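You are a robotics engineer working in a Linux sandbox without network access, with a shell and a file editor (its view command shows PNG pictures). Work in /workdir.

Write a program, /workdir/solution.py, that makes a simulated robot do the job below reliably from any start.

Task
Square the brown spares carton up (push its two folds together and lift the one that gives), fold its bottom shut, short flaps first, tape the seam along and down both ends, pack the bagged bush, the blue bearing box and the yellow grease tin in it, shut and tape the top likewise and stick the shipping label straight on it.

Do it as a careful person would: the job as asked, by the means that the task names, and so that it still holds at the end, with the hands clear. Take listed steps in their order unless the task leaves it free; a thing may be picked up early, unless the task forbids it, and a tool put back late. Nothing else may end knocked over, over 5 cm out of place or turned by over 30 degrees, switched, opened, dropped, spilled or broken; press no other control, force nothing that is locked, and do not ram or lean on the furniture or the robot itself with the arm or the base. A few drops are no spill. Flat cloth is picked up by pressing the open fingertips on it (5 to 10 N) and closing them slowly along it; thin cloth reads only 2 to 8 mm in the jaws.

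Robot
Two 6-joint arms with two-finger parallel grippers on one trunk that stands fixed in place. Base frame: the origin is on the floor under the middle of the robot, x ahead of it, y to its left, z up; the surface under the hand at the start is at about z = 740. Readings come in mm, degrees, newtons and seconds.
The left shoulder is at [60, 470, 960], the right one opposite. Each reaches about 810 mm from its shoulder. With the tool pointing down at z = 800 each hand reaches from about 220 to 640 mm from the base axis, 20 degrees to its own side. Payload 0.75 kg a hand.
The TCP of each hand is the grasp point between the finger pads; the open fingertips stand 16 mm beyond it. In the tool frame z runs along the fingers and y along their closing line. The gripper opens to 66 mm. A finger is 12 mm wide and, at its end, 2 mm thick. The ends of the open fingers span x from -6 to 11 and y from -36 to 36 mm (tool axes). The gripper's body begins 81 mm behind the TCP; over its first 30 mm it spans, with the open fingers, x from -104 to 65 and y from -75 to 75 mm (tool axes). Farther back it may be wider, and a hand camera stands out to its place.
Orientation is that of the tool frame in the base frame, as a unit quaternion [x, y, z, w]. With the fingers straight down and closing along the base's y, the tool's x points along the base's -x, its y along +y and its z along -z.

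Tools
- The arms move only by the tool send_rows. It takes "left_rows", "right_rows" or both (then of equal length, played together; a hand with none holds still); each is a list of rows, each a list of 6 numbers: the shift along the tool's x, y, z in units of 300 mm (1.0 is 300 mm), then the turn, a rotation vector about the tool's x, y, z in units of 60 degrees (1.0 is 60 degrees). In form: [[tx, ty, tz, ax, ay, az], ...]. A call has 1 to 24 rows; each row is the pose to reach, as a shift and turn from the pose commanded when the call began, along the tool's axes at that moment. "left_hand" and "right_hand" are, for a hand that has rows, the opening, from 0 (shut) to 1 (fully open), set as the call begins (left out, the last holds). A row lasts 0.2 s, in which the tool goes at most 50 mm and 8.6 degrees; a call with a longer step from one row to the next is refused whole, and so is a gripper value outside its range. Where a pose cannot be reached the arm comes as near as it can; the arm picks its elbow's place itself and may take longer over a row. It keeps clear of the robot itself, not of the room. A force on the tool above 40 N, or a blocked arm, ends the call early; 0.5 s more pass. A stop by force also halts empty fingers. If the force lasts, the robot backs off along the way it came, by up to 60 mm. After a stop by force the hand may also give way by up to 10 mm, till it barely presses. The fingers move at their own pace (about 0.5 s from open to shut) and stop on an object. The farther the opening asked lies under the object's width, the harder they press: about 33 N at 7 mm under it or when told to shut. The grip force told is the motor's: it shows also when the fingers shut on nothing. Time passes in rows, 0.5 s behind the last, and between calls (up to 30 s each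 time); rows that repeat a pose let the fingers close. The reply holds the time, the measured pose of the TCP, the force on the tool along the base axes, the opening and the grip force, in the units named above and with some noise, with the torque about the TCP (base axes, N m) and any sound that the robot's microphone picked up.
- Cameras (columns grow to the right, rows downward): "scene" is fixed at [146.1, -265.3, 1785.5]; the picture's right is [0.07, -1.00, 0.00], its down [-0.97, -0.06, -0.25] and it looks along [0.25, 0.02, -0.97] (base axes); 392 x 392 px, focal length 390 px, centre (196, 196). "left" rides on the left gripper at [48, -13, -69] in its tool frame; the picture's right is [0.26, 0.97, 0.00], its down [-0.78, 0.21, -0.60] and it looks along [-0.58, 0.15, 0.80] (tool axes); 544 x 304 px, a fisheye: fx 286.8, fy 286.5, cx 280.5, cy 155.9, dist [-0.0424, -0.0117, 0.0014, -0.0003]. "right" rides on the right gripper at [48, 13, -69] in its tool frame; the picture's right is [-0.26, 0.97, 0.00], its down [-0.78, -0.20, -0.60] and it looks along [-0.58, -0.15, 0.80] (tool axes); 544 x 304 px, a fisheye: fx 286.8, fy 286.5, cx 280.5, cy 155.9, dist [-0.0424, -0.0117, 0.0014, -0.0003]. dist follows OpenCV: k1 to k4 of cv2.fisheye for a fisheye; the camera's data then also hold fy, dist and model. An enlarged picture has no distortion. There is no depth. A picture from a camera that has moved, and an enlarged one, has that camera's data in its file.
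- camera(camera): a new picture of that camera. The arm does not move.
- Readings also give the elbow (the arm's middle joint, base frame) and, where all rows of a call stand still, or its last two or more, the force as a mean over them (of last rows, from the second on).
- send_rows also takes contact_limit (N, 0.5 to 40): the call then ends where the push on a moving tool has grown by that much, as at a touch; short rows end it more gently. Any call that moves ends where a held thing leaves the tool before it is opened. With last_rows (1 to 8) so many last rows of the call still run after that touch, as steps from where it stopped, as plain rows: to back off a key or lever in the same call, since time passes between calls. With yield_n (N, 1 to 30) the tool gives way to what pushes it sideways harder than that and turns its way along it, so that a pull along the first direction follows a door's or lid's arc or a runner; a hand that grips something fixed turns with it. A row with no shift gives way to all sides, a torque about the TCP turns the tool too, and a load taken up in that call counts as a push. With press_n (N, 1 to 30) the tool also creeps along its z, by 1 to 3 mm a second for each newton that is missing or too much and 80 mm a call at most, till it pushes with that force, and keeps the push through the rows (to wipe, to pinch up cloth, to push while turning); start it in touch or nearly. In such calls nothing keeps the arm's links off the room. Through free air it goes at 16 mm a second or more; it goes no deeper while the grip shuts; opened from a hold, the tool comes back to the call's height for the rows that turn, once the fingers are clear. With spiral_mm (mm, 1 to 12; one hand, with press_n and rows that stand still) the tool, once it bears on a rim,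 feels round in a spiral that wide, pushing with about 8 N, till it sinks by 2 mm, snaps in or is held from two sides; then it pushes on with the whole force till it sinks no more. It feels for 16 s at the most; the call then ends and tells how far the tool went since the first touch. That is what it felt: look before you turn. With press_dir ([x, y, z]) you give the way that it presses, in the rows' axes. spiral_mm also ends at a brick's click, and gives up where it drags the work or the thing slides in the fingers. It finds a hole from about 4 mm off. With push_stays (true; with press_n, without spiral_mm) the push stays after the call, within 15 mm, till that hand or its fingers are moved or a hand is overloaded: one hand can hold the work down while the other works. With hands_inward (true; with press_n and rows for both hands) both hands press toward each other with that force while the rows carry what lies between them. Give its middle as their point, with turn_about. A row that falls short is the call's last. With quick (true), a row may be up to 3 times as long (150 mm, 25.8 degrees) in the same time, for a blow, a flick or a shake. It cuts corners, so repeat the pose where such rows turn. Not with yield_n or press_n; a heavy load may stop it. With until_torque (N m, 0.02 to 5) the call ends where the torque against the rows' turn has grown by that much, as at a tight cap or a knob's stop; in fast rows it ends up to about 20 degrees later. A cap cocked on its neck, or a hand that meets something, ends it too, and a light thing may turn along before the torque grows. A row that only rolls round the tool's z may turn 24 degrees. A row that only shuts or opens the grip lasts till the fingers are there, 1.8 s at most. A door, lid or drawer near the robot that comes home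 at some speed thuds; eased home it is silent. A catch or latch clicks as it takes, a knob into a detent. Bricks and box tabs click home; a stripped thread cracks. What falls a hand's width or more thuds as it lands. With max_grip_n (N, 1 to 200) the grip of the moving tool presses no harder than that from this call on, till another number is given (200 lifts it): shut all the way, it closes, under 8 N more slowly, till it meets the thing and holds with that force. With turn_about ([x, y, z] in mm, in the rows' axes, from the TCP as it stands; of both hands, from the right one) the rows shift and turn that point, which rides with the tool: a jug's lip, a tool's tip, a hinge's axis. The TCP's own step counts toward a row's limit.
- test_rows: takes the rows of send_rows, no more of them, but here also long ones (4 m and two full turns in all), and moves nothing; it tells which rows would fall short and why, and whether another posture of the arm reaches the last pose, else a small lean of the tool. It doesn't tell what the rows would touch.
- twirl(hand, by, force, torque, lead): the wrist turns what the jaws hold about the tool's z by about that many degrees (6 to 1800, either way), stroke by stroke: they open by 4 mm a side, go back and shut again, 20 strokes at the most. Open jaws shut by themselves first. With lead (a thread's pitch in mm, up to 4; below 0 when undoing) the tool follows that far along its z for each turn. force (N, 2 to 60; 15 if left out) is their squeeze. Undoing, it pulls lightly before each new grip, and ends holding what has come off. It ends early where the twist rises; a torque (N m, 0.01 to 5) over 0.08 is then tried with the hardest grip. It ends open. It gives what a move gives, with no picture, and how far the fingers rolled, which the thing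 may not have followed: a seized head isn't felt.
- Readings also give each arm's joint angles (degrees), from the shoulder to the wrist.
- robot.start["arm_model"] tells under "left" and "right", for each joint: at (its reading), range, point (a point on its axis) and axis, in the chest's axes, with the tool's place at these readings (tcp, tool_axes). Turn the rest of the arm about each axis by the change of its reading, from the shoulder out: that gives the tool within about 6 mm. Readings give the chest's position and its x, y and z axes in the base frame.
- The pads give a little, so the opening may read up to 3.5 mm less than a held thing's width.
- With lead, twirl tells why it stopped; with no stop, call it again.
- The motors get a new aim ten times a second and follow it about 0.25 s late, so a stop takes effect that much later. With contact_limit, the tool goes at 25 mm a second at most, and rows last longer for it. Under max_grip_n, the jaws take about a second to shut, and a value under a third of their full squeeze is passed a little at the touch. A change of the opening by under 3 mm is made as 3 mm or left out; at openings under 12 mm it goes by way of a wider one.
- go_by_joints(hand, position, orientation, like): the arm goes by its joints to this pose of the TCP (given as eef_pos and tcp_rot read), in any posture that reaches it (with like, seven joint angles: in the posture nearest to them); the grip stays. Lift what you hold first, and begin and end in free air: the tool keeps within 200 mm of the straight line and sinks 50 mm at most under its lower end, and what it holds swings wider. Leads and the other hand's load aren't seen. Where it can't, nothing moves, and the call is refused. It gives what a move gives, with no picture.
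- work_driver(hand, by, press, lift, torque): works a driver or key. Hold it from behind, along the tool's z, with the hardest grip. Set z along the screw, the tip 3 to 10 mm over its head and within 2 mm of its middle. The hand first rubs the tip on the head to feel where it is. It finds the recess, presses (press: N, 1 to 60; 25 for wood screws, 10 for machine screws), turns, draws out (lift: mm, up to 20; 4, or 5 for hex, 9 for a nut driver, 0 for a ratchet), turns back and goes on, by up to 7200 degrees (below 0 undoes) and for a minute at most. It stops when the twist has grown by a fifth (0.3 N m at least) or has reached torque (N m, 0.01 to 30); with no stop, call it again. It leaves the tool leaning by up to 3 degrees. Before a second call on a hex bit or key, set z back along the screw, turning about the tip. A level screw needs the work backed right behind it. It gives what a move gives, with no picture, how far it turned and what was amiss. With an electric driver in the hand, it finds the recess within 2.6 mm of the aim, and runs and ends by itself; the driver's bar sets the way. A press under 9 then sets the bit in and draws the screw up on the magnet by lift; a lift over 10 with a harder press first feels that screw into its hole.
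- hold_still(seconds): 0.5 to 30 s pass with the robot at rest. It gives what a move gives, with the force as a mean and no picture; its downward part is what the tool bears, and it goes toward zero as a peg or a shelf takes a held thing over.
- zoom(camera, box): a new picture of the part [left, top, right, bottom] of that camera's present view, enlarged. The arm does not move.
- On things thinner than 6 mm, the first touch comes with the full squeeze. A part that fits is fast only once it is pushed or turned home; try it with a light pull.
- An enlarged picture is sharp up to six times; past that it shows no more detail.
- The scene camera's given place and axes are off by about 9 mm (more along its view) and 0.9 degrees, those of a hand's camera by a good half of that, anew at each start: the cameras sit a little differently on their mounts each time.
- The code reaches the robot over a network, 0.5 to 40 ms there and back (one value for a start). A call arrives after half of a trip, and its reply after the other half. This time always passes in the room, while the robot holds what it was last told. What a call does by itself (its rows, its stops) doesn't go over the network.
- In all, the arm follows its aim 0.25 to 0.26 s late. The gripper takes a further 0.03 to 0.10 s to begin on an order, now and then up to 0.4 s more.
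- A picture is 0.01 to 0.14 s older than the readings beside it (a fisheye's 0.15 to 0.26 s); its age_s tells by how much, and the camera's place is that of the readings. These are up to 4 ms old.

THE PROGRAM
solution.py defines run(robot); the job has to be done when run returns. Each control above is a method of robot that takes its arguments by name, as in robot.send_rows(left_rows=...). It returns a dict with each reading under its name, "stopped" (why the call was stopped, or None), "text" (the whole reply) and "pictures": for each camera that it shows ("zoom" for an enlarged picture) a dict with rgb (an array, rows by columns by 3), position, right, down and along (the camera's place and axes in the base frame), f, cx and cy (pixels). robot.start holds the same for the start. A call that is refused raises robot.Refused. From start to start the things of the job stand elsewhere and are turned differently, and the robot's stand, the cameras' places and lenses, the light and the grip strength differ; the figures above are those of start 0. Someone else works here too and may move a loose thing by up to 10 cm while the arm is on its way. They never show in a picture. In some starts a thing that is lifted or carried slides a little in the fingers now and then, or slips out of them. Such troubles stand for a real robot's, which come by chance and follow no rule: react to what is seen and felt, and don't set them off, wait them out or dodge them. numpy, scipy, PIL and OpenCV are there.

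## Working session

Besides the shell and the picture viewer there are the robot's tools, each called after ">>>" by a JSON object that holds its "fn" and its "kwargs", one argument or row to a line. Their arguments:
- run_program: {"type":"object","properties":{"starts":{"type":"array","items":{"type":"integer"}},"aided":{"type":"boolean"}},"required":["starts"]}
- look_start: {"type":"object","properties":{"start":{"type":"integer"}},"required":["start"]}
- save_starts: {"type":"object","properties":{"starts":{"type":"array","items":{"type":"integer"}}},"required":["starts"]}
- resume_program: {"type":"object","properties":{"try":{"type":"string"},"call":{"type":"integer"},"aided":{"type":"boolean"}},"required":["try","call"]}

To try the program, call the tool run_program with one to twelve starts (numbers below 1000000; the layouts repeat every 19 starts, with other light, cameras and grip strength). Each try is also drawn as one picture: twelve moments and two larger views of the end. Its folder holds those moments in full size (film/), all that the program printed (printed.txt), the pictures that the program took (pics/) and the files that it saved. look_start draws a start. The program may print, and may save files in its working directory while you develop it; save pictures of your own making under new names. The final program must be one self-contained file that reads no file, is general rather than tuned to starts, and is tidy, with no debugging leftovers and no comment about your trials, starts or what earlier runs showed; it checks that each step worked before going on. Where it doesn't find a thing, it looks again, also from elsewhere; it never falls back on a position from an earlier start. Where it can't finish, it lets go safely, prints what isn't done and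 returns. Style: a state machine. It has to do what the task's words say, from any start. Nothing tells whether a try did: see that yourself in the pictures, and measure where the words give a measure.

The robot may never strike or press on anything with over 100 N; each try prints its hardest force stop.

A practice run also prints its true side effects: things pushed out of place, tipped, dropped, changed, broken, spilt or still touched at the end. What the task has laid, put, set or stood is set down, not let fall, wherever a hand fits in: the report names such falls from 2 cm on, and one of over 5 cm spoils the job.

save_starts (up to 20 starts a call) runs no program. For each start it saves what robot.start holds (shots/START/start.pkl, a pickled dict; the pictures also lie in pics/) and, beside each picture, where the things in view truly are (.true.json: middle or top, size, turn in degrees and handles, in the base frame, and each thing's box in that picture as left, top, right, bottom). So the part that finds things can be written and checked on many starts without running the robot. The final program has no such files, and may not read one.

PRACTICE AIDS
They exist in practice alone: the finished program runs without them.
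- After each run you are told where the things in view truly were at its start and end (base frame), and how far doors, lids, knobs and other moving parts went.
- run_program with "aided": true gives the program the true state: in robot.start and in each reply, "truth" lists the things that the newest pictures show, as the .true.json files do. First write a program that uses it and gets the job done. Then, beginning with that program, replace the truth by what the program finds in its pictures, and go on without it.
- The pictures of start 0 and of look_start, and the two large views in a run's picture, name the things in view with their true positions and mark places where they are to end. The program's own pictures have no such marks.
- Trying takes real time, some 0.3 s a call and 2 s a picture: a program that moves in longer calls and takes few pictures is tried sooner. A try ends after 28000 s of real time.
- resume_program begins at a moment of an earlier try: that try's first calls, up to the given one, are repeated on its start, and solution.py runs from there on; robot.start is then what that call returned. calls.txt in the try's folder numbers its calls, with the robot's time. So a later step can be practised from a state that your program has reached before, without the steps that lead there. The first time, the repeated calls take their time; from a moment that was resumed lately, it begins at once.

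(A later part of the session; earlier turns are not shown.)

```bash
cd /workdir; mkdir -p old/dev_13; cp dev/p[0-9]_*.py dev/harness.py old/dev_13/; python3 dev/final.py tmp/final.py; cat dev/p1_geo.py dev/p2_arm.py
```

```text
unused local jacobian wrist
unused local patches count
unused local choose cost
unused arg plan_gun x
unused arg item_way name
unused arg daring x
unused local take_label cost
long 599 155
long 1053 146
long 1100 149
long 1109 146
long 1329 159
long 1408 152
long 1441 147
long 1570 151
long 2031 146
2662 lines
import itertools
from collections import Counter
from contextlib import suppress
from functools import cached_property

import cv2
import numpy as np
from numpy.linalg import inv, norm
from scipy import ndimage
from scipy.optimize import least_squares
from scipy.spatial.transform import Rotation

# ---------------------------------------------------------------- geometry (mm, degrees, 4x4 poses)

HANDS = ('left', 'right')
TABLE = 740.0


def V(*a):
    return np.array(a, float)


X, Y, Z = np.eye(3)


def unit(v):
    return np.asarray(v, float) / norm(v)


def sin(a):
    return np.sin(np.radians(a))


def cos(a):
    return np.cos(np.radians(a))


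def wrap(a, period=360):
    return (a + period / 2) % period - period / 2


def bearing(v):
    return np.degrees(np.arctan2(v[1], v[0]))


def shift(x=0.0, y=0.0, z=0.0):
    T = np.eye(4)
    T[:3, 3] = x, y, z
    return T


def turn(x=0.0, y=0.0, z=0.0):
    T = np.eye(4)
    T[:3, :3] = cv2.Rodrigues(np.radians(V(x, y, z)))[0]
    return T


def small(v):
    return shift(*v[:3]) @ turn(*v[3:6])


def rotvec(R):
    return np.degrees(Rotation.from_matrix(R[:3, :3]).as_rotvec())


def local(A, B):
    """Shift and turn from pose A to pose B along A's axes."""
    D = inv(A) @ B
    return np.r_[D[:3, 3], rotvec(D)]


def apply(T, points):
    return np.asarray(points, float) @ T[:3, :3].T + T[:3, 3]


def facing(point, z, y):
    """Pose at the point with this z axis and its y axis as near to y as can be."""
    T = shift(*point)
    z = unit(z)
    x = unit(np.cross(y, z))
    T[:3, :3] = np.column_stack([x, np.cross(z, x), z])
    return T


def level(x, y, z=TABLE, yaw=0.0):
    return shift(x, y, z) @ turn(z=yaw)


def heading(T):
    return bearing(T[:2, 0])


DOWN = turn(y=180)


# ---------------------------------------------------------------- arms

SHOULDER = {'left': V(60, 470, 960), 'right': V(60, -470, 960)}
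SIGN = {'left': -1, 'right': 1}
UPPER, ELBOW_OFFSET, FORE, WRIST = 305.9, 11.23, 300.0, 199.7
LIMITS = V([-175, 175], [-104, 70], [2, 178], [-175, 175], [-105, 126], [-175, 175])
FRICTION = V(0.08, 0.74, 0.42, 0.16, 0.2, 0.16)  # degrees by which a joint trails its command
STIFFNESS = V(84, 280, 230, 60, 96, 12)  # N m per radian
NO_PUSH, NO_LOAD = np.zeros(3), np.zeros((0, 4))


class Trouble(Exception):
    """A step did not work out."""


class NoWay(Trouble):
    """An arm finds no clear way to do something, and has not begun it."""


class Refusal(Trouble):
    """The robot would not make a move."""


def expect(condition, trouble):
    if not condition:
        raise Trouble(trouble)


def links(hand, q):
    """Poses of the shoulder, the elbow, the forearm's end, the wrist and the TCP."""
    s = SIGN[hand]
    shoulder = shift(*SHOULDER[hand]) @ turn(z=s * q[0])
    elbow = shoulder @ turn(y=q[1] + ELBOW_OFFSET) @ shift(z=UPPER) @ turn(y=q[2] - ELBOW_OFFSET)
    fore = elbow @ shift(z=FORE) @ turn(z=s * q[3])
    wrist = fore @ turn(y=q[4])
    return shoulder, elbow, fore, wrist, wrist @ turn(z=s * q[5]) @ shift(z=WRIST)


def forward(hand, q):
    return links(hand, q)[-1]


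def inverse(hand, T):
    """Both elbow-up joint solutions for a TCP pose; none where it is out of reach."""
    s = SIGN[hand]
    w = T[:3, 3] - T[:3, 2] * WRIST - SHOULDER[hand]
    d = norm(w)
    if not 30 < d < UPPER + FORE - 0.5:
        return []
    azimuth, polar = bearing(w), bearing([w[2], norm(w[:2])])
    q2 = polar - np.degrees(np.arccos((UPPER ** 2 + d * d - FORE ** 2) / (2 * UPPER * d))) - ELBOW_OFFSET
    pitch = polar + np.degrees(np.arccos((FORE ** 2 + d * d - UPPER ** 2) / (2 * FORE * d)))
    M = (turn(z=azimuth) @ turn(y=pitch)).T @ T
    q4, q5, q6 = bearing(M[:2, 2]), np.degrees(np.arccos(np.clip(M[2, 2], -1, 1))), bearing([-M[2, 0], M[2, 1]])
    q = V(s * azimuth, q2, pitch - q2, s * q4, q5, s * q6)
    return [q, twin(q)]


def twin(q):
    """The other posture of the wrist that gives the same pose."""
    return V(*q[:3], wrap(q[3] + 180), -q[4], wrap(q[5] + 180))


def margin(q):
    return np.minimum(q - LIMITS[:, 0], LIMITS[:, 1] - q).min()


def jacobian(hand, q):
    """TCP motion (m, rad; base axes) for each joint's motion (rad)."""
    shoulder, elbow, fore, wrist, tool = links(hand, q)
    s = SIGN[hand]
    axes = np.array([s * Z, shoulder[:3, 1], elbow[:3, 1], s * fore[:3, 2], fore[:3, 1], s * tool[:3, 2]])
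    pivots = np.array([T[:3, 3] for T in (shoulder, shoulder, elbow, fore, fore, fore)])
    return np.hstack([np.cross(axes, tool[:3, 3] - pivots) / 1000, axes]).T


def sag(q):
    """Degrees by which the joints sink under the arm's own weight."""
    upper, fore, tool = sin(q[1] + ELBOW_OFFSET), sin(q[1] + q[2]), forward('right', np.r_[0, q[1:]])[0, 2]
    return V(0, 1.1 * upper + 0.42 * fore + 0.4 * tool, 0.38 * fore + 0.35 * tool, 0, 0, 0)


class Arm:
    """One arm: its calibration, where it is, where it should be and what it was told."""

    def __init__(self, hand):
        self.hand = hand
        self.offset = np.zeros(6)  # true minus read joint angles
        self.base = np.zeros(3)  # true minus given place of the shoulder
        self.mount = np.zeros(6)  # true against given place of the camera
        self.read = self.goal = self.sent = None
        self.way = np.zeros(6)  # side of the friction on which each joint lies
        self.trim = np.zeros(6)
        self.push = np.zeros(6)  # force and torque that the tool should exert
        self.load = NO_LOAD  # balls that fill what the hand carries, in the tool's frame
        self.failed = []  # poses in which a grasp has come to nothing

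    @property
    def pose(self):
        return shift(*self.base) @ forward(self.hand, self.read + self.offset)

    @property
    def aim(self):
        return shift(*self.base) @ forward(self.hand, self.goal + self.offset)

    def postures(self, T):
        return [q - self.offset for q in inverse(self.hand, shift(*-self.base) @ T)]

    def solve(self, T, near=None, room=1.5):
        found = sorted(self.postures(T), key=lambda q: 0 if near is None else np.abs(q - near).sum())
        return found[0] if found and margin(found[0]) > room else None

    def command(self, q, push):
        """The joint command that brings the soft arm to q while it exerts this push."""
        self.way = np.clip(self.way + 2 * (q - self.goal), -1, 1)
        self.goal, self.push = q, push
        bend = np.degrees(jacobian(self.hand, q).T @ push / STIFFNESS)
        sent = q - sag(q) + self.way * FRICTION + self.trim + bend
        return np.clip(sent, LIMITS[:, 0] + 0.3, LIMITS[:, 1] - 0.3)

    def rest(self):
        """After a stop the robot takes the measured pose as its command."""
        self.goal, self.sent = self.read.copy(), self.read.copy()
        self.way, self.trim, self.push = np.zeros((3, 6))


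class Rig:
    """The robot, moved and read in calibrated poses."""

    def __init__(self, robot):
        self.robot = robot
        self.reading = {}
        self.arm = {hand: Arm(hand) for hand in HANDS}
        self.scene_mount = np.zeros(6)
        self.scene_given = robot.start['pictures']['scene']
        self.balance = {camera: tint(data['rgb']) for camera, data in robot.start['pictures'].items()}
        self.note(robot.start)
        self.rest()

    def rest(self):
        for arm in self.arm.values():
            arm.rest()

    def note(self, reply):
        self.reading.update({k: v for k, v in reply.items() if k.startswith(HANDS)})
        for hand, arm in self.arm.items():
            arm.read = np.delete(V(*self.reading[hand + '_joint angles']), 2)
            if arm.sent is not None and abs(wrap(arm.read[3] - arm.sent[3])) > 90:
                arm.goal, arm.sent = twin(arm.goal), twin(arm.sent)
        return reply

    def order(self, control, commands, **arguments):
        """Call a control that brings the arms to these joint commands."""
        try:
            reply = getattr(self.robot, control)(**arguments)
        except self.robot.Refused as refusal:
            for hand in commands:
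                self.arm[hand].goal = self.arm[hand].read
            raise Refusal(f'the robot refused a move: {refusal}')
        for hand, q in commands.items():
            self.arm[hand].sent = q
        if self.note(reply)['stopped']:
            self.rest()
            raise Trouble(reply['stopped'])

    def pose(self, hand):
        return self.arm[hand].pose

    def aim(self, hand):
        return self.arm[hand].aim

    def force(self, hand):
        return V(*self.reading[hand + '_force'])

    def width(self, hand):
        return self.reading[hand + '_grip_width']

    def move(self, ways, step=40, swing=7, **options):
        """Go straight through each hand's poses."""
        ways = {hand: list(np.reshape(way, (-1, 4, 4))) for hand, way in ways.items()}
        count = max(map(len, ways.values()))
        ways = {hand: [self.aim(hand)] + way + way[-1:] * (count - len(way)) for hand, way in ways.items()}
        paths = {hand: [self.arm[hand].goal] for hand in ways}
        for i in range(count):
            legs = {hand: local(way[i], way[i + 1]) for hand, way in ways.items()}
            rows = int(max(max(norm(leg[:3]) / step, norm(leg[3:]) / swing) for leg in legs.values())) + 1
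            for hand, leg in legs.items():
                for j in range(1, rows + 1):
                    T = ways[hand][i] @ small(leg * j / rows)
                    q = self.arm[hand].solve(T, paths[hand][-1])
                    expect(q is not None, f'the {hand} hand cannot reach {T[:3, 3].round()}')
                    paths[hand].append(q)
        self.play({hand: path[1:] for hand, path in paths.items()}, **options)

    def play(self, paths, push=None, grip=None, **options):
        """Play joint paths; the pushes change evenly on the way, the grips at its start."""
        count = len(next(iter(paths.values())))
        joints = {}
        for hand, path in paths.items():
            arm = self.arm[hand]
            end = np.r_[push[hand], 0, 0, 0][:6] if hand in (push or {}) else arm.push
            pushes = np.linspace(arm.push, end, count + 1)[1:]
            joints[hand] = [arm.sent] + [arm.command(q, w) for q, w in zip(path, pushes)]
        rows = []
        for i in range(count):
            legs = [local(forward(hand, q[i]), forward(hand, q[i + 1])) for hand, q in joints.items()]
            jolt = max(np.abs(q[i + 1] - q[i]).max() for q in joints.values())
            parts = int(max(jolt / 13, *(max(norm(leg[:3]) / 47, norm(leg[3:]) / 8.2) for leg in legs))) + 1
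            rows += [{hand: q[i] + (q[i + 1] - q[i]) * (j + 1) / parts for hand, q in joints.items()}
                     for j in range(parts)]
        options.update({hand + '_hand': float(np.clip(mm / 66, 0, 1)) for hand, mm in (grip or {}).items()})
        for first in range(0, len(rows), 24):
            part = rows[first:first + 24]
            for hand in paths:
                start = forward(hand, self.arm[hand].sent)
                options[hand + '_rows'] = [(local(start, forward(hand, row[hand])) / np.repeat([300, 60], 3)).tolist()
                                           for row in part]
            self.order('send_rows', part[-1], **options)

    def stay(self, hands, rows=3, **options):
        self.play({hand: [self.arm[hand].goal] * rows for hand in hands}, **options)

    def settle(self, hands, within=1.5, tries=2):
        """Take up what the soft joints still lack."""
        for _ in range(tries):
            late = [hand for hand in hands if norm(local(self.pose(hand), self.aim(hand))[:3]) > within]
            if not late:
                break
            for arm in (self.arm[hand] for hand in late):
                lack = arm.goal - arm.read
                arm.way = np.where(np.abs(lack) > 0.15, np.sign(lack), arm.way)
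                arm.trim = np.clip(arm.trim + 0.8 * lack, -3, 3)
            self.stay(late, 2)

    def grip(self, openings, rows=4, **options):
        self.stay(openings, rows, grip=openings, **options)

    def jump(self, hand, q):
        """Go to these joint readings through free air; gently, by rows, if the elbow is stretched, where haste reads as a blow."""
        arm = self.arm[hand]
        arc = np.array([forward(hand, p)[:3, 3] for p in np.linspace(arm.goal, q, 9)])
        if norm(arc - np.linspace(arc[0], arc[-1], 9), axis=1).max() > 160 or arc[:, 2].min() < arc[[0, -1], 2].min() - 40:
            self.jump(hand, (arm.goal + q) / 2)  # for so wide or so low a swing, the robot would pick a way of its own
            return self.jump(hand, q)
        arm.trim = np.zeros(6)
        if min(q[2], arm.goal[2]) > 60 or (V(q[4], arm.goal[4]) * np.sign(q[4])).min() < 15:
            sent = arm.command(q, np.zeros(6))
            told = forward(hand, sent)
            with suppress(Refusal):
                return self.order('go_by_joints', {hand: sent}, hand=hand, position=told[:3, 3].tolist(), like=np.insert(sent, 2, 0).tolist(),
                                  orientation=Rotation.from_matrix(told[:3, :3]).as_quat().tolist())
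            say('REFUSED', hand, arm.goal.round(), q.round())  # DEV
        shares = (1 - cos(np.linspace(0, 180, int(np.abs(q - arm.goal).max() / 7) + 5)[1:])) / 2
        self.play({hand: arm.goal + np.outer(shares, q - arm.goal)}, push={hand: NO_PUSH})

    def picture(self, camera, data):
        view = View(data, self.balance[camera])
        if camera == 'scene':
            seat = View(self.scene_given).pose
            view.pose = seat @ small(self.scene_mount) @ inv(seat) @ view.pose
        else:
            arm = self.arm[camera]
            view.on_tool = inv(forward(camera, arm.read)) @ view.pose
            view.joints = arm.read
            view.pose = arm.pose @ remount(view.on_tool, arm.mount)
        return view

    def see(self, camera):
        return self.picture(camera, self.note(self.robot.camera(camera=camera))['pictures'][camera])

    def look(self, point, size):
        """An enlarged scene picture of about this many mm round a point."""
        whole = self.picture('scene', self.scene_given)
        half = min(size / 2 * whole.f[0] / norm(point - whole.pose[:3, 3]), whole.centre.min() - 1)
        u = np.clip(whole.project(point), half, 2 * whole.centre - half)
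        reply = self.robot.zoom(camera='scene', box=np.r_[u - half, u + half].tolist())
        return self.picture('scene', reply['pictures']['zoom'])
```

```bash
cd /workdir; sed -n 1,330p dev/p9_job.py
```

```text
# ---------------------------------------------------------------- the job

LOOKOUTS = [V(x, y, TABLE) for x, y in ((350, 170), (380, -620), (520, 120), (330, -60), (500, -380), (300, -780), (300, 300))]
STEEP = [V(0, 0, -1), V(0.15, 0.1, -1)]
FROM_ABOVE = [V(0, 0, -1), V(0.4, 0, -1), V(0.3, 0.5, -1), V(0.3, -0.5, -1)]
STEPS = ['square the carton', 'shut and tape its bottom', *(f'pack the {name}' for name in ITEMS), 'shut and tape its top', 'stick the label on']
TRIES, VISITS = 5, 20  # within a step: the most troubles in a state, and the most times that it is entered


class Job:
    """The state machine: each state looks, acts, checks and returns the next state."""

    def __init__(self, robot):
        self.rig = Rig(robot)
        self.calibrated = False
        self.done, self.visits, self.troubles, self.troubled = set(), Counter(), Counter(), False
        self.table = self.label = self.gun = None
        self.leaflet, self.feeder, self.items = [], [], {}
        self.place, self.angle, self.slide = None, FLAT, None  # the lying carton, and how far it is to slide in the squaring
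        self.stance, self.work = None, None  # the squared carton, and where it should stand
        self.top, self.folds, self.tipped = TALL, np.zeros(4), -90  # the height and the flaps of the end that is next, and its tipping
        self.gun_home, self.gun_goal, self.then = None, None, None  # where the gun lay at first, where it is due, and what follows that
        self.stroke = None  # while the gun is in the hand: where it was taken, its transit and its lean on the last wall
        self.held = None  # hand, name and way back of a thing to pack
        self.moved = None  # the thing that was last taken
        self.label_hold = None
        self.strips = self.regrips = 0  # strips of tape on this seam, and grips on the gun in a row that would not do

    def finish(self, step):
        self.done.add(step)
        self.visits, self.troubles = Counter(), Counter()

    # ------------------------------------------------------------ what stands where

    @property
    def posture(self):
        return self.top, self.folds, self.tipped

    @property
    def unpacked(self):
        return [name for name in ITEMS if f'pack the {name}' not in self.done]

    def blocks(self, *without):
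        """The obstacles on the table besides the carton. Where nothing else will do, the fingers may brush the things to pack."""
        slack = 5 * min(2, self.troubles['pack'] + self.troubles['make_room'])
        things = {name: [item_block(name, pose, slack)] for name, pose in self.items.items() if not in_carton(pose)}
        things.update(leaflet=self.leaflet, feeder=self.feeder, gun=[] if self.gun is None else gun_blocks(self.gun))
        return [part for name, parts in things.items() if name not in without for part in parts]

    def carton(self):
        if self.stance is not None:
            return [tipped_block(self.stance, *self.posture)]
        return [] if self.place is None else [tube_block(self.place, self.angle)]

    def park(self, hands=HANDS):
        for hand in hands:
            travel(self.rig, hand, parked(self.rig.arm[hand]), self.blocks() + self.carton())

    def views(self, near, size, hands):
        """Pictures of a place and then of the whole table, from ever more standpoints."""
        if near is not None:
            yield self.rig.look(near, size)
        yield self.rig.see('scene')
        for point in [near] * (near is not None) + LOOKOUTS:
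            hand = min(hands, key=lambda hand: norm(point - SHOULDER[hand]))
            with suppress(Trouble):
                view = look_from(self.rig, hand, point, FROM_ABOVE, 380, self.blocks() + self.carton())
                self.park([hand])
                yield view

    def seek(self, what, find, near=None, size=400, hands=HANDS):
        """What find() makes out in the first picture that shows it."""
        for view in self.views(near, size, hands):
            found = find(view)
            if found is not None:
                return found
        raise Trouble(f'the {what} is not to be seen')

    def locate_flat(self):
        self.park()
        self.place = self.seek('flat carton', flat_carton)
        self.place = self.seek('flat carton', flat_carton, lying(*self.place, FLAT)[:3, 3], 620)

    def locate_tube(self, angles):
        self.park()
        found = self.seek('carton', lambda view: find_tube(view, self.place, angles), lying(*self.place, 60)[:3, 3], 620)
        self.place, self.angle = found[:3], found[3]
        say('TUBE', found); tr(self.rig)  # DEV

    def locate_carton(self, hands=HANDS):
        self.park(hands)
        self.stance, self.folds, self.tipped = self.seek('carton', lambda view: find_stance(view, self.stance, *self.posture),
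                                                         self.stance[:3, 3] + Z * self.top * 0.7, 520, hands)
        check_stance(self)  # DEV

    def locate_item(self, name):
        def find(view):
            """A thing that the carton hides in part would seem to stand elsewhere."""
            pose = find_item(view, name, self.table)
            sight = pose is not None and np.linspace(pose[:3, 3], view.pose[:3, 3], 80)
            return pose if pose is not None and gap(sight[sight[:, 2] > TABLE + 100], self.carton()) > 20 else None

        known = self.items.get(name)
        seen = self.seek(name, find, None if known is None else known[:3, 3])
        if known is None or norm((seen - known)[:3, 3]) > 12 or name == BOX and abs(wrap(heading(seen) - heading(known), 90)) > 10:
            self.items[name] = seen  # else what a look from close by has shown still holds
        check_item(self, name)  # DEV

    def locate_label(self):
        rough = self.seek('label', lambda view: find_label(view, level(500, 0, TABLE + FEEDER_HEIGHT), 600, 900))
        self.label = self.seek('label', lambda view: find_label(view, rough, 240, 240), rough[:3, 3], 260)
        self.feeder = feeder_blocks(self.label)

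    def locate_gun(self):
        """Find the gun, and look at it from close above until it lies in the picture's middle; twice if it seems to have fallen."""
        point, last = None if self.gun is None else apply(self.gun, GUN_MIDDLE), None
        for attempt in range(5):
            if point is None:
                point = self.seek('tape gun', lambda view: spot_red(view, self.table), hands=['right'])
            view = look_from(self.rig, 'right', point, FROM_ABOVE[attempt % 3:], 350, self.blocks() + self.carton(), WIDE_SIGHT)
            self.gun, aim = find_gun(view, self.table), point
            point = spot_red(view, self.table) if self.gun is None else apply(self.gun, GUN_MIDDLE)
            if self.gun is not None:
                if norm((point - aim)[:2]) < 60 and (lies_flat(self.gun) or last is not None and abs(last[2, 2] - self.gun[2, 2]) < 0.5):
                    check_gun(self)  # DEV
                    return
                last = self.gun
        raise Trouble('the tape gun is not to be made out')

    # ------------------------------------------------------------ moving things

    def free_spots(self, name, sweep):
        """Places on the table for a thing, clear of the sweep and of all else; first those which both hands reach best."""
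        blocks, spots = [TRUNK, *self.blocks(name), *self.carton()], []
        for spot in grid(level(380, 100), 320, 400, 20).reshape(-1, 3):
            room = min(gap(np.r_[spot + 20 * Z, 36][None], blocks), gap(sweep, [item_block(name, shift(*spot))]) - 10)
            if room > 15 and inside(self.table, spot) > 36 and norm(spot - self.items[name][:3, 3]) > 25:
                spots.append((norm(spot[:2] - V(320, 90)) + 4 * max(0, 45 - room), *spot[:2]))
        return [level(x, y, TABLE, 15 + 30 * (rank % 3)) for rank, (_, x, y) in enumerate(sorted(spots))]

    def plan_move(self, hand, name, source, target):
        stance = self.work if self.stance is None else self.stance
        carton = open_carton(stance, LOW + FLAP - CARD) if in_carton(target) else self.carton()
        return plan_carry(self.rig.arm[hand], name, source, target, self.blocks(name) + carton)

    def walled_in(self, name):
        """Whether the standing carton would leave the hands hardly any room to take the thing."""
        blocks = self.blocks(*ITEMS) + [carton_block(self.work, LOW + FLAP)]
        return all(plan_carry(arm, name, self.items[name], self.items[name], blocks)[0] > 160 for arm in self.rig.arm.values())

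    def berth(self, name):
        """The thing's place in the carton; another's, if its own is taken."""
        stance = self.work if self.stance is None else self.stance
        packed = [item_block(*item) for item in self.items.items() if in_carton(item[1])]
        return max((stance @ BERTHS[other] for other in (name, *ITEMS)), key=lambda T: min(gap(T[None, :3, 3] + 10 * Z, packed), 20))

    def close_in(self, hand, name, target):
        """Go and look at a thing from close by, until the hand has a way that puts it right between the jaws; that way and the plan."""
        rig, arm = self.rig, self.rig.arm[hand]
        for _ in range(3):
            source = self.items[name]
            _, plan = self.plan_move(hand, name, source, target)
            expect(plan, f'the {hand} hand finds no way to move the {name}')
            pick, above = plan[0]
            travel(rig, hand, above, self.blocks() + self.carton())
            rig.grip({hand: 66}, 2)
            seen = find_item(rig.see(hand), name, self.table, source)
            self.items[name] = seen = source if seen is None else seen
            check_item(self, name)  # DEV
            off, across, askew = (seen - source)[:3, 3], (source @ pick)[:3, 1], (name == BOX) * wrap(heading(seen) - heading(source), 90)
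            way = item_way(hand, name, shift(*across * (off @ across)) @ source @ turn(z=askew), pick, True)
            if norm(off) < 14 and abs(askew) < 15 and follow(arm, way, above) is not None:
                return way, plan
        raise Trouble(f'the {name} is not where it seems to be')

    def carry(self, hand, name, target):
        way, (_, (put, over)) = self.close_in(hand, name, target)
        self.held, self.moved = (hand, name, way), name
        grasp_item(self.rig, hand, name, way)
        travel(self.rig, hand, over, self.blocks(name) + self.carton())
        release_item(self.rig, hand, name, item_way(hand, name, target, put, False))
        self.held, self.items[name] = None, target

    def set_aside(self, name, sweep, handy):
        """Move a thing to a free spot; if handy, to one from which it can be packed. Tells whether there was one."""
        source, spots = self.items[name], self.free_spots(name, sweep)
        if handy:
            costs = V(*(self.plan_move('right', name, spot, self.berth(name))[0] + rank for rank, spot in enumerate(spots[:45])))
            spots = [spots[rank] for rank in np.argsort(costs) if costs[rank] < np.inf]
        for spot in spots[:12] if handy else spots[:96:8]:
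            cost, hand = min((self.plan_move(hand, name, source, spot)[0], hand) for hand in HANDS)
            if cost < np.inf:
                say('ASIDE', name, hand, source[:2, 3], spot[:2, 3], handy)  # DEV
                self.carry(hand, name, spot)
                return True
        return False

    def set_upright(self):
        """Stand the carton upright where it should stand. If the hands cannot turn it over on the way, only carry it there."""
        for angle in (180, 0) if self.tipped == -180 else (-self.tipped,):
            plan = plan_turn(self.rig, self.stance, self.work, self.posture, angle, self.blocks())
            if all(q is not None for _, _, q in plan.values()):
                turn_carton(self.rig, self.stance, self.work, plan, self.blocks() + self.carton())
                self.stance, self.tipped = self.work, self.tipped + angle
                return
        raise Trouble('the arms find no clear way to turn the carton')

    def astray(self, strict=False):
        """Look at the carton, and set it back if it has wandered or tipped; tells whether it had. After a trouble, less will do."""
        self.locate_carton()
        off, (far, askew), self.troubled = local(self.work, self.stance), (12, 4) if strict or self.troubled else (45, 15), False
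        room, due = (gap(footprint(stance), [TRUNK]) for stance in (self.stance, self.work))
        if not self.tipped and norm(off[:2]) < far and abs(off[5] - 2) < askew and room > min(10, due - 12):
            return False
        say('ASTRAY', off, self.tipped)  # DEV
        self.set_upright()
        return True

    def plan_taping(self, gun, stance, spare=6):
        return lies_flat(gun) and plan_gun(self.rig.arm['right'], gun, stance, self.top, self.table, self.blocks('gun', *ITEMS), spare)

    def move_gun(self, goal):
        """Bring the gun to the goal, or a step nearer to lying flat there."""
        say('NUDGE', self.gun[:2, 3], round(heading(self.gun)), self.gun[2, :3], '->', goal[:2, 3], round(heading(goal)))  # DEV
        blocks, self.gun_goal = self.blocks('gun') + self.carton(), goal
        try:
            if abs(self.gun[2, 2]) < 0.5:
                tip_gun(self.rig, self.gun, self.table, blocks)
            else:
                (shift_gun if lies_flat(self.gun) else swing_gun)(self.rig, self.gun, goal, blocks)
                self.gun = goal
        except NoWay:
            drag_gun(self.rig, self.gun, goal, self.table, blocks)

    def lay_gun_back(self):
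        rig, (place, way, _) = self.rig, self.stroke
        nearest = int(np.argmin([norm(local(rig.aim('right'), T)) for T in way]))
        rig.move({'right': way[nearest::-1]}, step=25, swing=5.5, push={'right': gun_push(place, GRIP)})
        release_gun(rig, place)
        self.gun, self.gun_goal, self.stroke = place, None, None

    def set_gun_handy(self, stance, sweep, then):
        places = handy_gun_places(self.gun, self.table, self.blocks('gun') + self.carton(), sweep)
        goal = next((T for T in places[:6] if self.plan_taping(T, stance)), None)
        expect(goal is not None, 'there is no way to lead the tape gun over the carton')
        self.move_gun(goal)
        return self.lay_gun(goal, then)

    def lay_gun(self, goal, then):
        self.gun_goal, self.then = goal, then
        return self.place_gun

    # ------------------------------------------------------------ states: getting ready

    def survey(self):
        self.park()
        views = [self.rig.see(camera) for camera in ('scene', *HANDS)]
        self.table = find_table(views)
        self.locate_label()
        self.leaflet = leaflet_blocks(find_leaflet(views[0], self.label))
        self.locate_flat()
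        if not self.calibrated:
            return self.calibrate
        self.gun = find_gun(views[2], self.table)
        self.locate_gun()
        self.gun_home = self.gun
        for name in ITEMS:
            self.locate_item(name)
        return self.make_room

    def calibrate(self):
        calibrate(self.rig, self.place, self.blocks())
        self.calibrated = True
        return self.survey

    def make_room(self):
        """Move the gun, the things to pack and the flat carton until there is room to open the carton."""
        self.locate_flat()
        self.work = plan_stance(self.rig, self.table, self.blocks(*ITEMS))
        loose = [(50, gun_blocks(self.gun))] + [(12, [item_block(*item)]) for item in self.items.items()]
        goal, self.slide = plan_squaring(self.rig, self.place, self.table, self.blocks('gun', *ITEMS), loose)
        sweep = np.vstack([squaring_sweep(goal, self.slide), drag_sweep(self.place, goal), work_room(self.work)])
        if gap(squaring_sweep(goal, self.slide), gun_blocks(self.gun)) < ELBOW_ROOM or not self.plan_taping(self.gun, self.work):
            self.locate_gun()
            return self.set_gun_handy(self.work, sweep, self.make_room)
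        for name, pose in self.items.items():
            in_the_way = gap(sweep, [item_block(name, pose)]) < ELBOW_ROOM
            if in_the_way or self.walled_in(name):
                self.locate_item(name)
                if self.set_aside(name, sweep, True) or self.set_aside(name, sweep, False):
                    return self.make_room
                expect(not in_the_way, f'the {name} cannot be moved')
        if np.array_equal(goal, self.place):
            return self.square
        before, goal = self.place, drag_flat(self.rig, self.place, goal, self.blocks())
        self.locate_flat()
        expect(norm(self.place - goal) < max(norm(before - goal) - 2, 8), 'the flat carton does not follow the hand')
        return self.make_room

    # ------------------------------------------------------------ states: the carton

    def square(self):
        slide, self.slide = self.slide, None
        if slide is None:
            self.locate_tube((FLAT, 45, 85))
            if self.angle < 15:
                self.angle = FLAT
                return self.make_room
            slide = next((s for s in (0, 45, 90, 135) if gap(squaring_sweep(self.place, s), self.blocks()) > 6), 0)
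        if self.angle < 72:
            self.place, self.angle = square_carton(self.rig, self.place, self.angle, slide, self.blocks()), 85
            self.locate_tube((85, 50))
        expect(72 < self.angle < 108, 'the carton springs back from square')
        self.stance = level(*lying(*self.place, self.angle)[:2, 3], TABLE, self.place[2])
        self.finish('square the carton')
        return self.stand_up

    def stand_up(self):
        """Stand the carton on its top flaps."""
        self.set_upright()
        return self.fold_shorts

    def fold_shorts(self):
        if self.astray():
            return self.fold_shorts
        fold_short_flaps(self.rig, self.stance, self.top, self.blocks())
        self.folds = V(42, 0, 42, 0)
        return self.crease_shorts
```

```bash
cd /workdir; sed -n 331,620p dev/p9_job.py
```

```text
    def crease_shorts(self):
        for flap, side in ((0, 1), (2, -1)):
            if self.folds[flap] < 90:
                if self.astray():
                    return self.crease_shorts
                crease_short_flap(self.rig, self.stance, self.top, side, self.blocks())
                self.folds[flap] = 95
        return self.ready_gun

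    def ready_gun(self):
        """Before the left hand is tied up, see that carton and gun lie so that the right hand can tape."""
        if self.astray():
            return self.ready_gun
        self.locate_gun()
        if self.plan_taping(self.gun, self.stance):
            return self.fold_longs
        return self.ready_gun if self.astray(strict=True) else self.set_gun_handy(self.stance, work_room(self.stance), self.ready_gun)

    def fold_longs(self):
        self.locate_carton()
        fold_long_flaps(self.rig, self.stance, self.top, self.blocks())
        self.folds[:] = 90
        return self.take_gun

    # ------------------------------------------------------------ states: the tape

    def take_gun(self):
        """The left hand holds the flaps down meanwhile."""
        rig = self.rig
        self.locate_carton(['right'])
        expect(abs(local(self.stance, rig.pose('left'))[0]) < 17, 'the left hand does not hold both flaps')
        self.locate_gun()
        plan = self.plan_taping(self.gun, self.stance, 0)
        expect(plan, 'the tape gun does not lie handy')
        lean, via, above = plan
        travel(rig, 'right', above, self.blocks() + self.carton())
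        way, self.gun_goal = gun_transit(self.gun, stroke_way(self.stance, self.top, lean)[0], *via), self.gun
        grasp_gun(rig, self.gun)
        tilting, self.stroke, self.gun = gun_tilting(self.gun), (self.gun, way, lean), None
        rig.move({'right': tilting}, step=12, swing=4, push={'right': gun_push(tilting[-1] @ inv(GRIP), GRIP)})
        rig.move({'right': way}, step=25, swing=5.5, push={'right': gun_push(way[-1] @ inv(GRIP), GRIP)})
        return self.tape

    def tape(self):
        """See how the gun sits in the jaws; tape if it sits well, else take it anew. Where only the look fails again and again, tape."""
        rig = self.rig
        rig.stay(['right'], 1)
        expect(rig.width('right') > 10, 'the tape gun has slipped out of the jaws')
        grip = gun_in_hand(rig.see('right'), rig.pose('right'), GRIP)
        if grip is not None: say('   gun in hand: roller', apply(GRIP @ inv(grip), ROLLER) - ROLLER, local(GRIP, grip)); inhand(rig, grip)  # DEV
        grip = GRIP if grip is None and self.regrips >= 3 else grip
        if grip is not None and norm(local(GRIP, grip)[:3]) < 12 and HANDLE[0] < rig.width('right') < HANDLE[1]:
            spares = {lean: spare_reach(rig.arm['right'], stroke_way(self.stance, self.top, lean, grip)) for lean in LAST_LEANS}
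            if spares[LAST_LEANS[-1]] > -16:
                self.regrips = 0
                lean = min(self.stroke[2], next((lean for lean in spares if spares[lean] > 4), LAST_LEANS[-1]))
                Stroke(rig, self.stance, self.top, grip, STRIPS[self.strips]).run(lean)
                return self.return_gun
        print('tape: the tape gun has slid in the jaws')
        say('SLID')  # DEV
        self.regrips += 1
        self.lay_gun_back()
        return self.take_gun

    def return_gun(self):
        self.lay_gun_back()
        self.let_go('left')
        return self.check_tape

    def place_gun(self):
        """See that the gun lies flat at its goal, wherever it lies or has fallen; then go on."""
        if self.stance is not None:
            self.locate_carton()
        self.locate_gun()
        off = local(self.gun_goal, self.gun)
        if norm(off[:2]) > 25 or norm(off[3:]) > 12:
            self.move_gun(self.gun_goal)
            return self.place_gun
        self.gun_goal = None
        return self.then

    def check_tape(self):
        if self.astray():
            return self.check_tape
        seam = self.stance[:3, 3] + Z * self.top
        view = self.rig.look(seam, 330)
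        if unit(view.pose[:3, 3] - seam)[2] < cos(35):
            view = look_from(self.rig, 'right', seam, FROM_ABOVE, 330, self.blocks() + self.carton())
        keep(view, 'seam%d' % self.rig.robot.n)  # DEV
        shares = [taped(view, self.stance @ shift(z=self.top) @ turn(z=90), 2 * END - 12)]
        for hand, side in SIDE.items():
            wall = self.stance @ facing((0, side * END, self.top - 25), side * Y, X)
            directions = [self.stance[:3, :3] @ V(x, -side, -0.7) for x in (0, 0.35, -0.35, 0.7)]
            view = look_from(self.rig, hand, wall[:3, 3], directions, 230, self.blocks() + self.carton())
            keep(view, 'wall%d' % self.rig.robot.n)  # DEV
            shares.append(taped(view, wall, 40))
        say('TAPE', V(*shares) * 100)  # DEV
        self.strips += 1
        if shares[0] > 0.85 and min(shares) > 0.7:
            self.finish('shut and tape its ' + ('bottom' if self.top == TALL else 'top'))
            self.folds[:] = 90
        else:
            print('check_tape: the tape does not cover the seam and both ends')
            if self.strips < len(STRIPS):
                return self.ready_gun
            if shares[0] < 0.5:
                return None
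        self.strips = 0
        return self.turn_over if self.top == TALL else self.lay_gun(self.gun_home, self.take_label)

    def turn_over(self):
        self.top, self.folds, self.tipped = LOW, np.zeros(4), -180
        self.set_upright()
        return self.pack

    # ------------------------------------------------------------ states: the contents

    def pack(self):
        """Pack the next thing, or first bring it within the right hand's reach."""
        if self.astray():
            return self.pack
        for name in self.unpacked:
            self.locate_item(name)
        for name in self.unpacked[::-1 if self.troubles['pack'] > 2 else 1]:
            if self.plan_move('right', name, self.items[name], self.berth(name))[1]:
                self.carry('right', name, self.berth(name))
                return self.check_packed
            if self.set_aside(name, work_room(self.stance), True):
                return self.pack
        expect(not self.unpacked, 'the hands find no way to pack the rest')
        return self.fold_shorts

    def check_packed(self):
        """Look down into the carton. A thing that was set down in there and is nowhere else, lies hidden."""
        name = self.moved
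        if name not in self.unpacked:
            return self.pack
        view = look_from(self.rig, 'right', self.stance[:3, 3] + 20 * Z, STEEP, 360, self.blocks() + self.carton())
        found = find_packed(view, name, self.stance)
        say('   PACKED', name, found is not None)  # DEV
        if found is not None:
            self.items[name] = found
            check_item(self, name)  # DEV
        elif in_carton(self.items[name]):
            self.park()
            with suppress(Trouble):
                self.locate_item(name)
        if in_carton(self.items[name]):
            self.finish(f'pack the {name}')
        return self.pack

    # ------------------------------------------------------------ states: the label

    def take_label(self):
        rig = self.rig
        if self.astray():
            return self.take_label
        self.locate_label()
        blocks = self.blocks() + self.carton()
        with suppress(Trouble):
            seen = find_label(look_from(rig, 'left', self.label[:3, 3], FROM_ABOVE, 230, blocks), self.label, 200, 160)
            check_label(self, self.label); seen is None or check_label(self, seen)  # DEV
            self.label = self.label if seen is None else seen
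        cost, (flip, aside, pitch, across), q = plan_label(rig.arm['left'], self.label, self.stance, self.blocks('feeder'))
        say('LABEL plan', round(min(cost, 999)), flip, aside, pitch, across)  # DEV
        expect(q is not None, 'the left arm finds no clear way to the label')
        self.label_hold = flip, aside, across
        travel(rig, 'left', q, blocks)
        peel_label(rig, peeling_way(self.label, flip, aside, pitch))
        rig.move({'left': laying_way(label_spot(self.stance, across), flip, aside)[0]}, step=25)
        return self.stick_label

    def stick_label(self):
        """See how the label hangs in the jaws; the left hand lays it on, the right one presses it down."""
        rig, (*hold, across) = self.rig, self.label_hold
        spot = label_spot(self.stance, across)
        rig.settle(['left'])
        hanging = hanging_label(spot)
        seen = find_label(rig.look(hanging[:3, 3], 300), hanging, 220, 180, 18)
        check_label(self, hanging); say('   hangs', seen is not None and local(hanging, seen))  # DEV
        if seen is None and find_label(rig.look(self.label[:3, 3], 260), self.label, 200, 160) is not None:
            print('stick_label: the label is still on its feeder')
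            self.let_go('left')
            return self.take_label
        twist = -hold[1] / 12  # jaws that come from aside twist the label a little; only a plain difference from that is believed
        _, y, _, _, _, yaw = V(0, 0, 0, 0, 0, twist) if seen is None else local(hanging, seen)
        way = laying_way(spot @ inv(level(0, y * (abs(y) > 8), 0, yaw if abs(yaw - twist) > 6 else twist)), *hold)

        def make(*dabbing):
            return [dab_at(spot, x, z, *dabbing) for x, z in ((130, 90), (40, 30), (40, 0), (-50, 0))]

        dabbing, q = choose(rig.arm['right'], make, itertools.product((15, 30), (1, -1)), self.blocks(), 50)
        travel(rig, 'right', q, self.blocks() + self.carton())
        rig.grip({'right': 50}, 2)
        rig.move({'left': way[1:4]}, step=7)
        for x in (40, 15):
            dab(rig, spot, x, *dabbing)
        rig.move({'left': way[4]}, step=2, grip={'left': 14})
        rig.move({'left': way[5]}, step=5)
        rig.move({'left': way[6]}, step=20)
        for x in (-8, -30, -50):
            dab(rig, spot, x, *dabbing)
        rig.move({'right': shift(z=20) @ rig.aim('right')}, step=8, push={'right': NO_PUSH})
        withdraw(rig, 'right')
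        return self.check_label

    def check_label(self):
        self.locate_carton()
        lid = self.stance @ shift(z=self.top)
        label = self.seek('label', lambda view: find_label(view, lid @ turn(z=90), 280, 210), lid[:3, 3], 330)
        off = local(lid, label)
        say('LABEL', off); pic(self.rig, 'end', lid[:3, 3], 330); check_label(self, lid)  # DEV
        expect(abs(wrap(off[5], 90)) < 6, 'the label is askew')
        self.park()
        self.finish('stick the label on')
        return None

    # ------------------------------------------------------------ troubles

    def lift_out(self, hand):
        """Raise a hand that is in the carton straight out of it."""
        here = self.rig.aim(hand)
        if self.stance is not None and gap(hand_hull(here)[-2:, :3], self.carton()) < -8:
            with suppress(Trouble):
                self.rig.move({hand: shift(z=TABLE + self.top + FLAP + 10 - here[2, 3]) @ here}, step=20)

    def let_go(self, hand):
        """Take a hand off whatever it presses or holds."""
        rig, arm = self.rig, self.rig.arm[hand]
        if arm.push.any():
            with suppress(Trouble):
                rig.move({hand: shift(z=-20 * np.sign(arm.push[2])) @ arm.aim}, step=10, push={hand: NO_PUSH})
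        if rig.reading[hand + '_grasp_force'] > 5:
            with suppress(Trouble):
                rig.grip({hand: rig.width(hand) + 12})
        arm.load = NO_LOAD
        self.lift_out(hand)
        if arm.pose[2, 3] < TABLE + 300:
            withdraw(rig, hand)

    def put_down(self):
        """Lay what a hand still carries back where it was taken."""
        rig = self.rig
        if self.stroke and rig.width('right') > 10:
            rig.move({'right': shift(z=40) @ rig.aim('right')}, step=15, push={'right': gun_push(rig.aim('right') @ inv(GRIP), GRIP)})
            self.lay_gun_back()
        if self.held and rig.width(self.held[0]) > 25 and len(rig.arm[self.held[0]].load):
            hand, name, way = self.held
            self.lift_out(hand)
            withdraw(rig, hand, 100)
            travel(rig, hand, choose(rig.arm[hand], lambda: way, [()], [])[1], self.blocks(name) + self.carton())
            release_item(rig, hand, name, way)

    def clear_hands(self):
        with suppress(Trouble):
            self.put_down()
        self.stroke = self.held = None
        for hand in HANDS[::-1]:
            self.let_go(hand)
            with suppress(Trouble):
                self.park([hand])

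    def recover(self, state, trouble):
        """Let go safely after a trouble; returns the state to go on from, or None."""
        print(f'{state.__name__}: {trouble}')
        self.troubles[state.__name__] += 1
        self.troubled = True
        self.clear_hands()
        if self.troubles[state.__name__] >= TRIES:
            self.gun_goal = None
            return self.then if state == self.place_gun else None
        then = {self.stand_up: self.fold_shorts, self.fold_longs: self.ready_gun, self.take_gun: self.ready_gun, self.tape: self.check_tape,
                self.return_gun: self.check_tape, self.turn_over: self.pack, self.pack: self.check_packed,
                self.stick_label: self.check_label}.get(state, state)
        return then if self.gun_goal is None or state == self.place_gun else self.lay_gun(self.gun_goal, then)


def run(robot):
    job = Job(robot)
    state = job.survey
    while state and job.visits[state.__name__] < VISITS:
        job.visits[state.__name__] += 1
        try:
            state = state()
        except Trouble as trouble:
            state = job.recover(state, trouble)
    job.clear_hands()
    left = [step for step in STEPS if step not in job.done]
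    print('Not done: ' + '; '.join(left) if left else 'Done.')
```

```bash
cd /workdir; for n in 599 1053 1100 1109 1329 1408 1441 1570 2031; do sed -n "${n}p" tmp/final.py; done; grep -n "count" dev/p3_see.py; grep -n -A14 "^def choose" dev/p4_plan.py; grep -n -A32 "^def plan_gun" dev/p8_tool.py; grep -n -A14 "^def item_way" dev/p8_tool.py; grep -n -B6 -A12 "def daring" dev/p*.py; grep -n "item_way" dev/p*.py dev/harness.py dev/dry*.py
```

```text
HULL = V(*[(x, y, -96, 14) for x in (7, -7) for y in (63, -63)], [0, 28, -97, 23], [0, -28, -97, 23], [0, 0, -135, 32], [0, 0, -168, 33], [0, 0, -200, 38],
        change, _, share = robust_fit(lambda v: np.concatenate([view.misses(rays, tool @ small(v) @ inv(start), shape) for rays, shape in parts]),
    return {0: (BACK, BACK, below, above), -90: (above, below, BACK, BACK), 90: (below, above, BACK, BACK), -180: (BACK, BACK, above, below)}[tipped]
        change, _, share = robust_fit(lambda v: view.misses(rays, start @ level(*v[:2], 0, v[2]) @ seat, panels(90 + v[3], flaps + v[4:], lower)),
    rig.move({'left': stop_at(flat, LEFT_FOLD, 11, 50), 'right': pusher_on_arc(flat, max(middle, 65))}, step=12, push={'left': toward(-3), 'right': toward(3)})
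        lifts.append(next((by for least in (18, 8, 0) for by in choices if gap(carried(shift(*by) @ T, points), [TRUNK, *blocks]) > least), choices[0]))
    for hand, make, options in (('left', bearing_way, itertools.product((22, 30), (0, -15), range(0, 360, 45))), ('right', turning_way, turnings)):
            hand: stance[:3, :3] @ V(-side * (force * cos(goal) + extra[hand]), 0, -force * sin(goal) - 3 * cos(goal)) for hand, side in SIDE.items()})
    return best_of(arm, make, options, blocks + [carton_block(stance, LOW)], 28, lambda flip, aside, pitch, across: (pitch - 25) ** 2 / 8 - aside)
137:    labels, count = ndimage.label(mask)
138:    return [labels == i + 1 for i in np.argsort(-np.bincount(labels.ravel())[1:])[:8]]
98:def choose(arm, make, *terms):
99-    cost, option, q = best_of(arm, make, *terms)
100-    if q is None:
101-        raise NoWay(f'the {arm.hand} arm finds no clear way to do it')
102-    say('CHOSE', arm.hand, make.__qualname__.replace('.<locals>', ''), V(*option), round(cost), q.round())  # DEV
103-    return option, q
104-
105-
106:def choose_both(rig, make, options, blocks):
107-    """The options of the least awkward ways make(hand, option) on which the shut hands keep apart; the joints at their starts."""
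108-    rated = [[(*rate(rig.arm[hand], make(hand, option), blocks, 0), option) for option in options[hand]] for hand in HANDS]
109-    best = np.inf, None
110-    for left, right in itertools.product(*rated):
111-        ways = make('left', left[2]), make('right', right[2])
112-        room = min(apart(hand_hull(A, 0), hand_hull(B, 0)) for A, B in itertools.zip_longest(*ways, fillvalue=ways[1][-1]))
113-        cost = left[0] + right[0] + 3 * max(0, 20 - room)
114-        if room > 3 and cost < best[0]:
115-            best = cost, (left, right)
116-    expect(best[1], 'the arms find no clear way to do it')
117-    say('CHOSE both', round(best[0]), *[(round(e[0]), e[2], e[1].round()) for e in best[1]])  # DEV
118-    return ({hand: entry[i] for hand, entry in zip(HANDS, best[1])} for i in (2, 1))
119-
120-
71:def plan_gun(arm, gun, stance, top, table, blocks, spare):
72-    """The lean on the last wall and the transit that suit the stroke best, and the joints above the gun; None if nothing does."""
73-    def daring(x, y, z, steeper):
74-        """The gun is best carried low, steeply hanging and well within the table's right edge."""
75-        return z / 4 + 4 * (25 - steeper) + max(0, table[:, 1].min() + 240 - y) / 2
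76-
77-    def transit(via):
78-        return gun_transit(gun, stroke_way(stance, top, 0)[0], *via)
79-
80-    def workable(lean):
81-        way = stroke_way(stance, top, lean)
82-        return (spare_reach(arm, way) > (spare if lean == LAST_LEANS[-1] else 12)
83-                and rate(arm, way, blocks, 22, follow(arm, transit(via), tilted)[-1])[1] is not None)
84-
85-    taking = gun_approach(gun) + gun_tilting(gun)
86-    starts = [(q, follow(arm, taking, q)[-1]) for q in arm.postures(taking[0]) if rate(arm, taking, blocks, 45, q)[1] is not None]
87-    if not starts or gap(hand_hull(gun @ GRIP, 45), [TRUNK]) < 8:
88-        return None
89-    arm.load, obstacles = carried(inv(GRIP), GUN), blocks + [carton_block(stance, top + 20)]
90-    vias = list(itertools.product((360, 420), (-500, -550, -600), (960, 1030), (0, 12, 25)))
91-    cost, via, above, tilted = min(((rate(arm, transit(via), obstacles, 22, tilted)[0] + daring(*via), via, above, tilted)
92-                                    for above, tilted in starts for via in vias), key=lambda entry: entry[0])
93-    lean = cost < np.inf and next(filter(workable, LAST_LEANS), None)
94-    arm.load = NO_LOAD
95-    say('   gun', lean, via, round(min(cost - 240, 999)), above.round())  # DEV
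96-    return (lean, via, above) if lean else None
97-
98-
99-def handy_gun_places(gun, table, blocks, sweep):
100-    """Places for the gun, clear of the blocks and the sweep, where the hand has room to take it for taping; the nearest first."""
101-    places = [level(x, y, GUN_LEVEL, 10) for x in range(420, 541, 20) for y in range(-740, -559, 20)]
102-    places = [T for T in places if gap(hand_hull(T @ GRIP, 45), [TRUNK]) > 15 and gap(carried(T, GUN), blocks) > 20
103-              and inside(table, carried(T, GUN)).min() > 25 and gap(sweep, gun_blocks(T)) > ELBOW_ROOM + 15]
370:def item_way(hand, name, pose, grip, looking):
371-    """The hand's way down to a thing at this pose; it begins over the carton's middle, or where the camera sees the thing."""
372-    T = pose @ grip
373-    if in_carton(pose):
374-        return [pose @ shift(-35, 0, 2 * OPEN_END - 30) @ grip, shift(z=30) @ T, T]
375-    return [aimed(hand, T, pose[:3, 3], 215) if looking else shift(z=90) @ T, shift(z=35) @ T, T]
376-
377-
378-def plan_carry(arm, name, source, target, blocks):
379-    """The cost of the least awkward grips on a thing at its old and its new place; these, each with the joints above it, or None."""
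380-    def judged(pose, grip, looking):
381-        """Near its trunk, the robot holds a hand back by the joints' readings."""
382-        way, opening = item_way(arm.hand, name, pose, grip, looking), 66 if looking else ITEMS[name][0] + 8
383-        cost, q = rate(arm, way, blocks, opening)
384-        if q is None or min(gap(hand_hull(forward(arm.hand, p), opening), [TRUNK]) for p in follow(arm, way, q)) < 8:
dev/p8_tool.py-67-    turns = [turn(z=swing * t) @ shift(*-lifted[:3, 3]) @ lifted @ turn(y=-steeper) for t in np.linspace(0, 1, 5)]
dev/p8_tool.py-68-    return [lifted] + [shift(x, y, z) @ T for T in turns] + [end]
dev/p8_tool.py-69-
dev/p8_tool.py-70-
dev/p8_tool.py-71-def plan_gun(arm, gun, stance, top, table, blocks, spare):
dev/p8_tool.py-72-    """The lean on the last wall and the transit that suit the stroke best, and the joints above the gun; None if nothing does."""
dev/p8_tool.py:73:    def daring(x, y, z, steeper):
dev/p8_tool.py-74-        """The gun is best carried low, steeply hanging and well within the table's right edge."""
dev/p8_tool.py-75-        return z / 4 + 4 * (25 - steeper) + max(0, table[:, 1].min() + 240 - y) / 2
dev/p8_tool.py-76-
dev/p8_tool.py-77-    def transit(via):
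dev/p8_tool.py-78-        return gun_transit(gun, stroke_way(stance, top, 0)[0], *via)
dev/p8_tool.py-79-
dev/p8_tool.py-80-    def workable(lean):
dev/p8_tool.py-81-        way = stroke_way(stance, top, lean)
dev/p8_tool.py-82-        return (spare_reach(arm, way) > (spare if lean == LAST_LEANS[-1] else 12)
dev/p8_tool.py-83-                and rate(arm, way, blocks, 22, follow(arm, transit(via), tilted)[-1])[1] is not None)
dev/p8_tool.py-84-
dev/p8_tool.py-85-    taking = gun_approach(gun) + gun_tilting(gun)
dev/p8_tool.py:370:def item_way(hand, name, pose, grip, looking):
dev/p8_tool.py:382:        way, opening = item_way(arm.hand, name, pose, grip, looking), 66 if looking else ITEMS[name][0] + 8
dev/p9_job.py:173:            way = item_way(hand, name, shift(*across * (off @ across)) @ source @ turn(z=askew), pick, True)
dev/p9_job.py:183:        release_item(self.rig, hand, name, item_way(hand, name, target, put, False))
```

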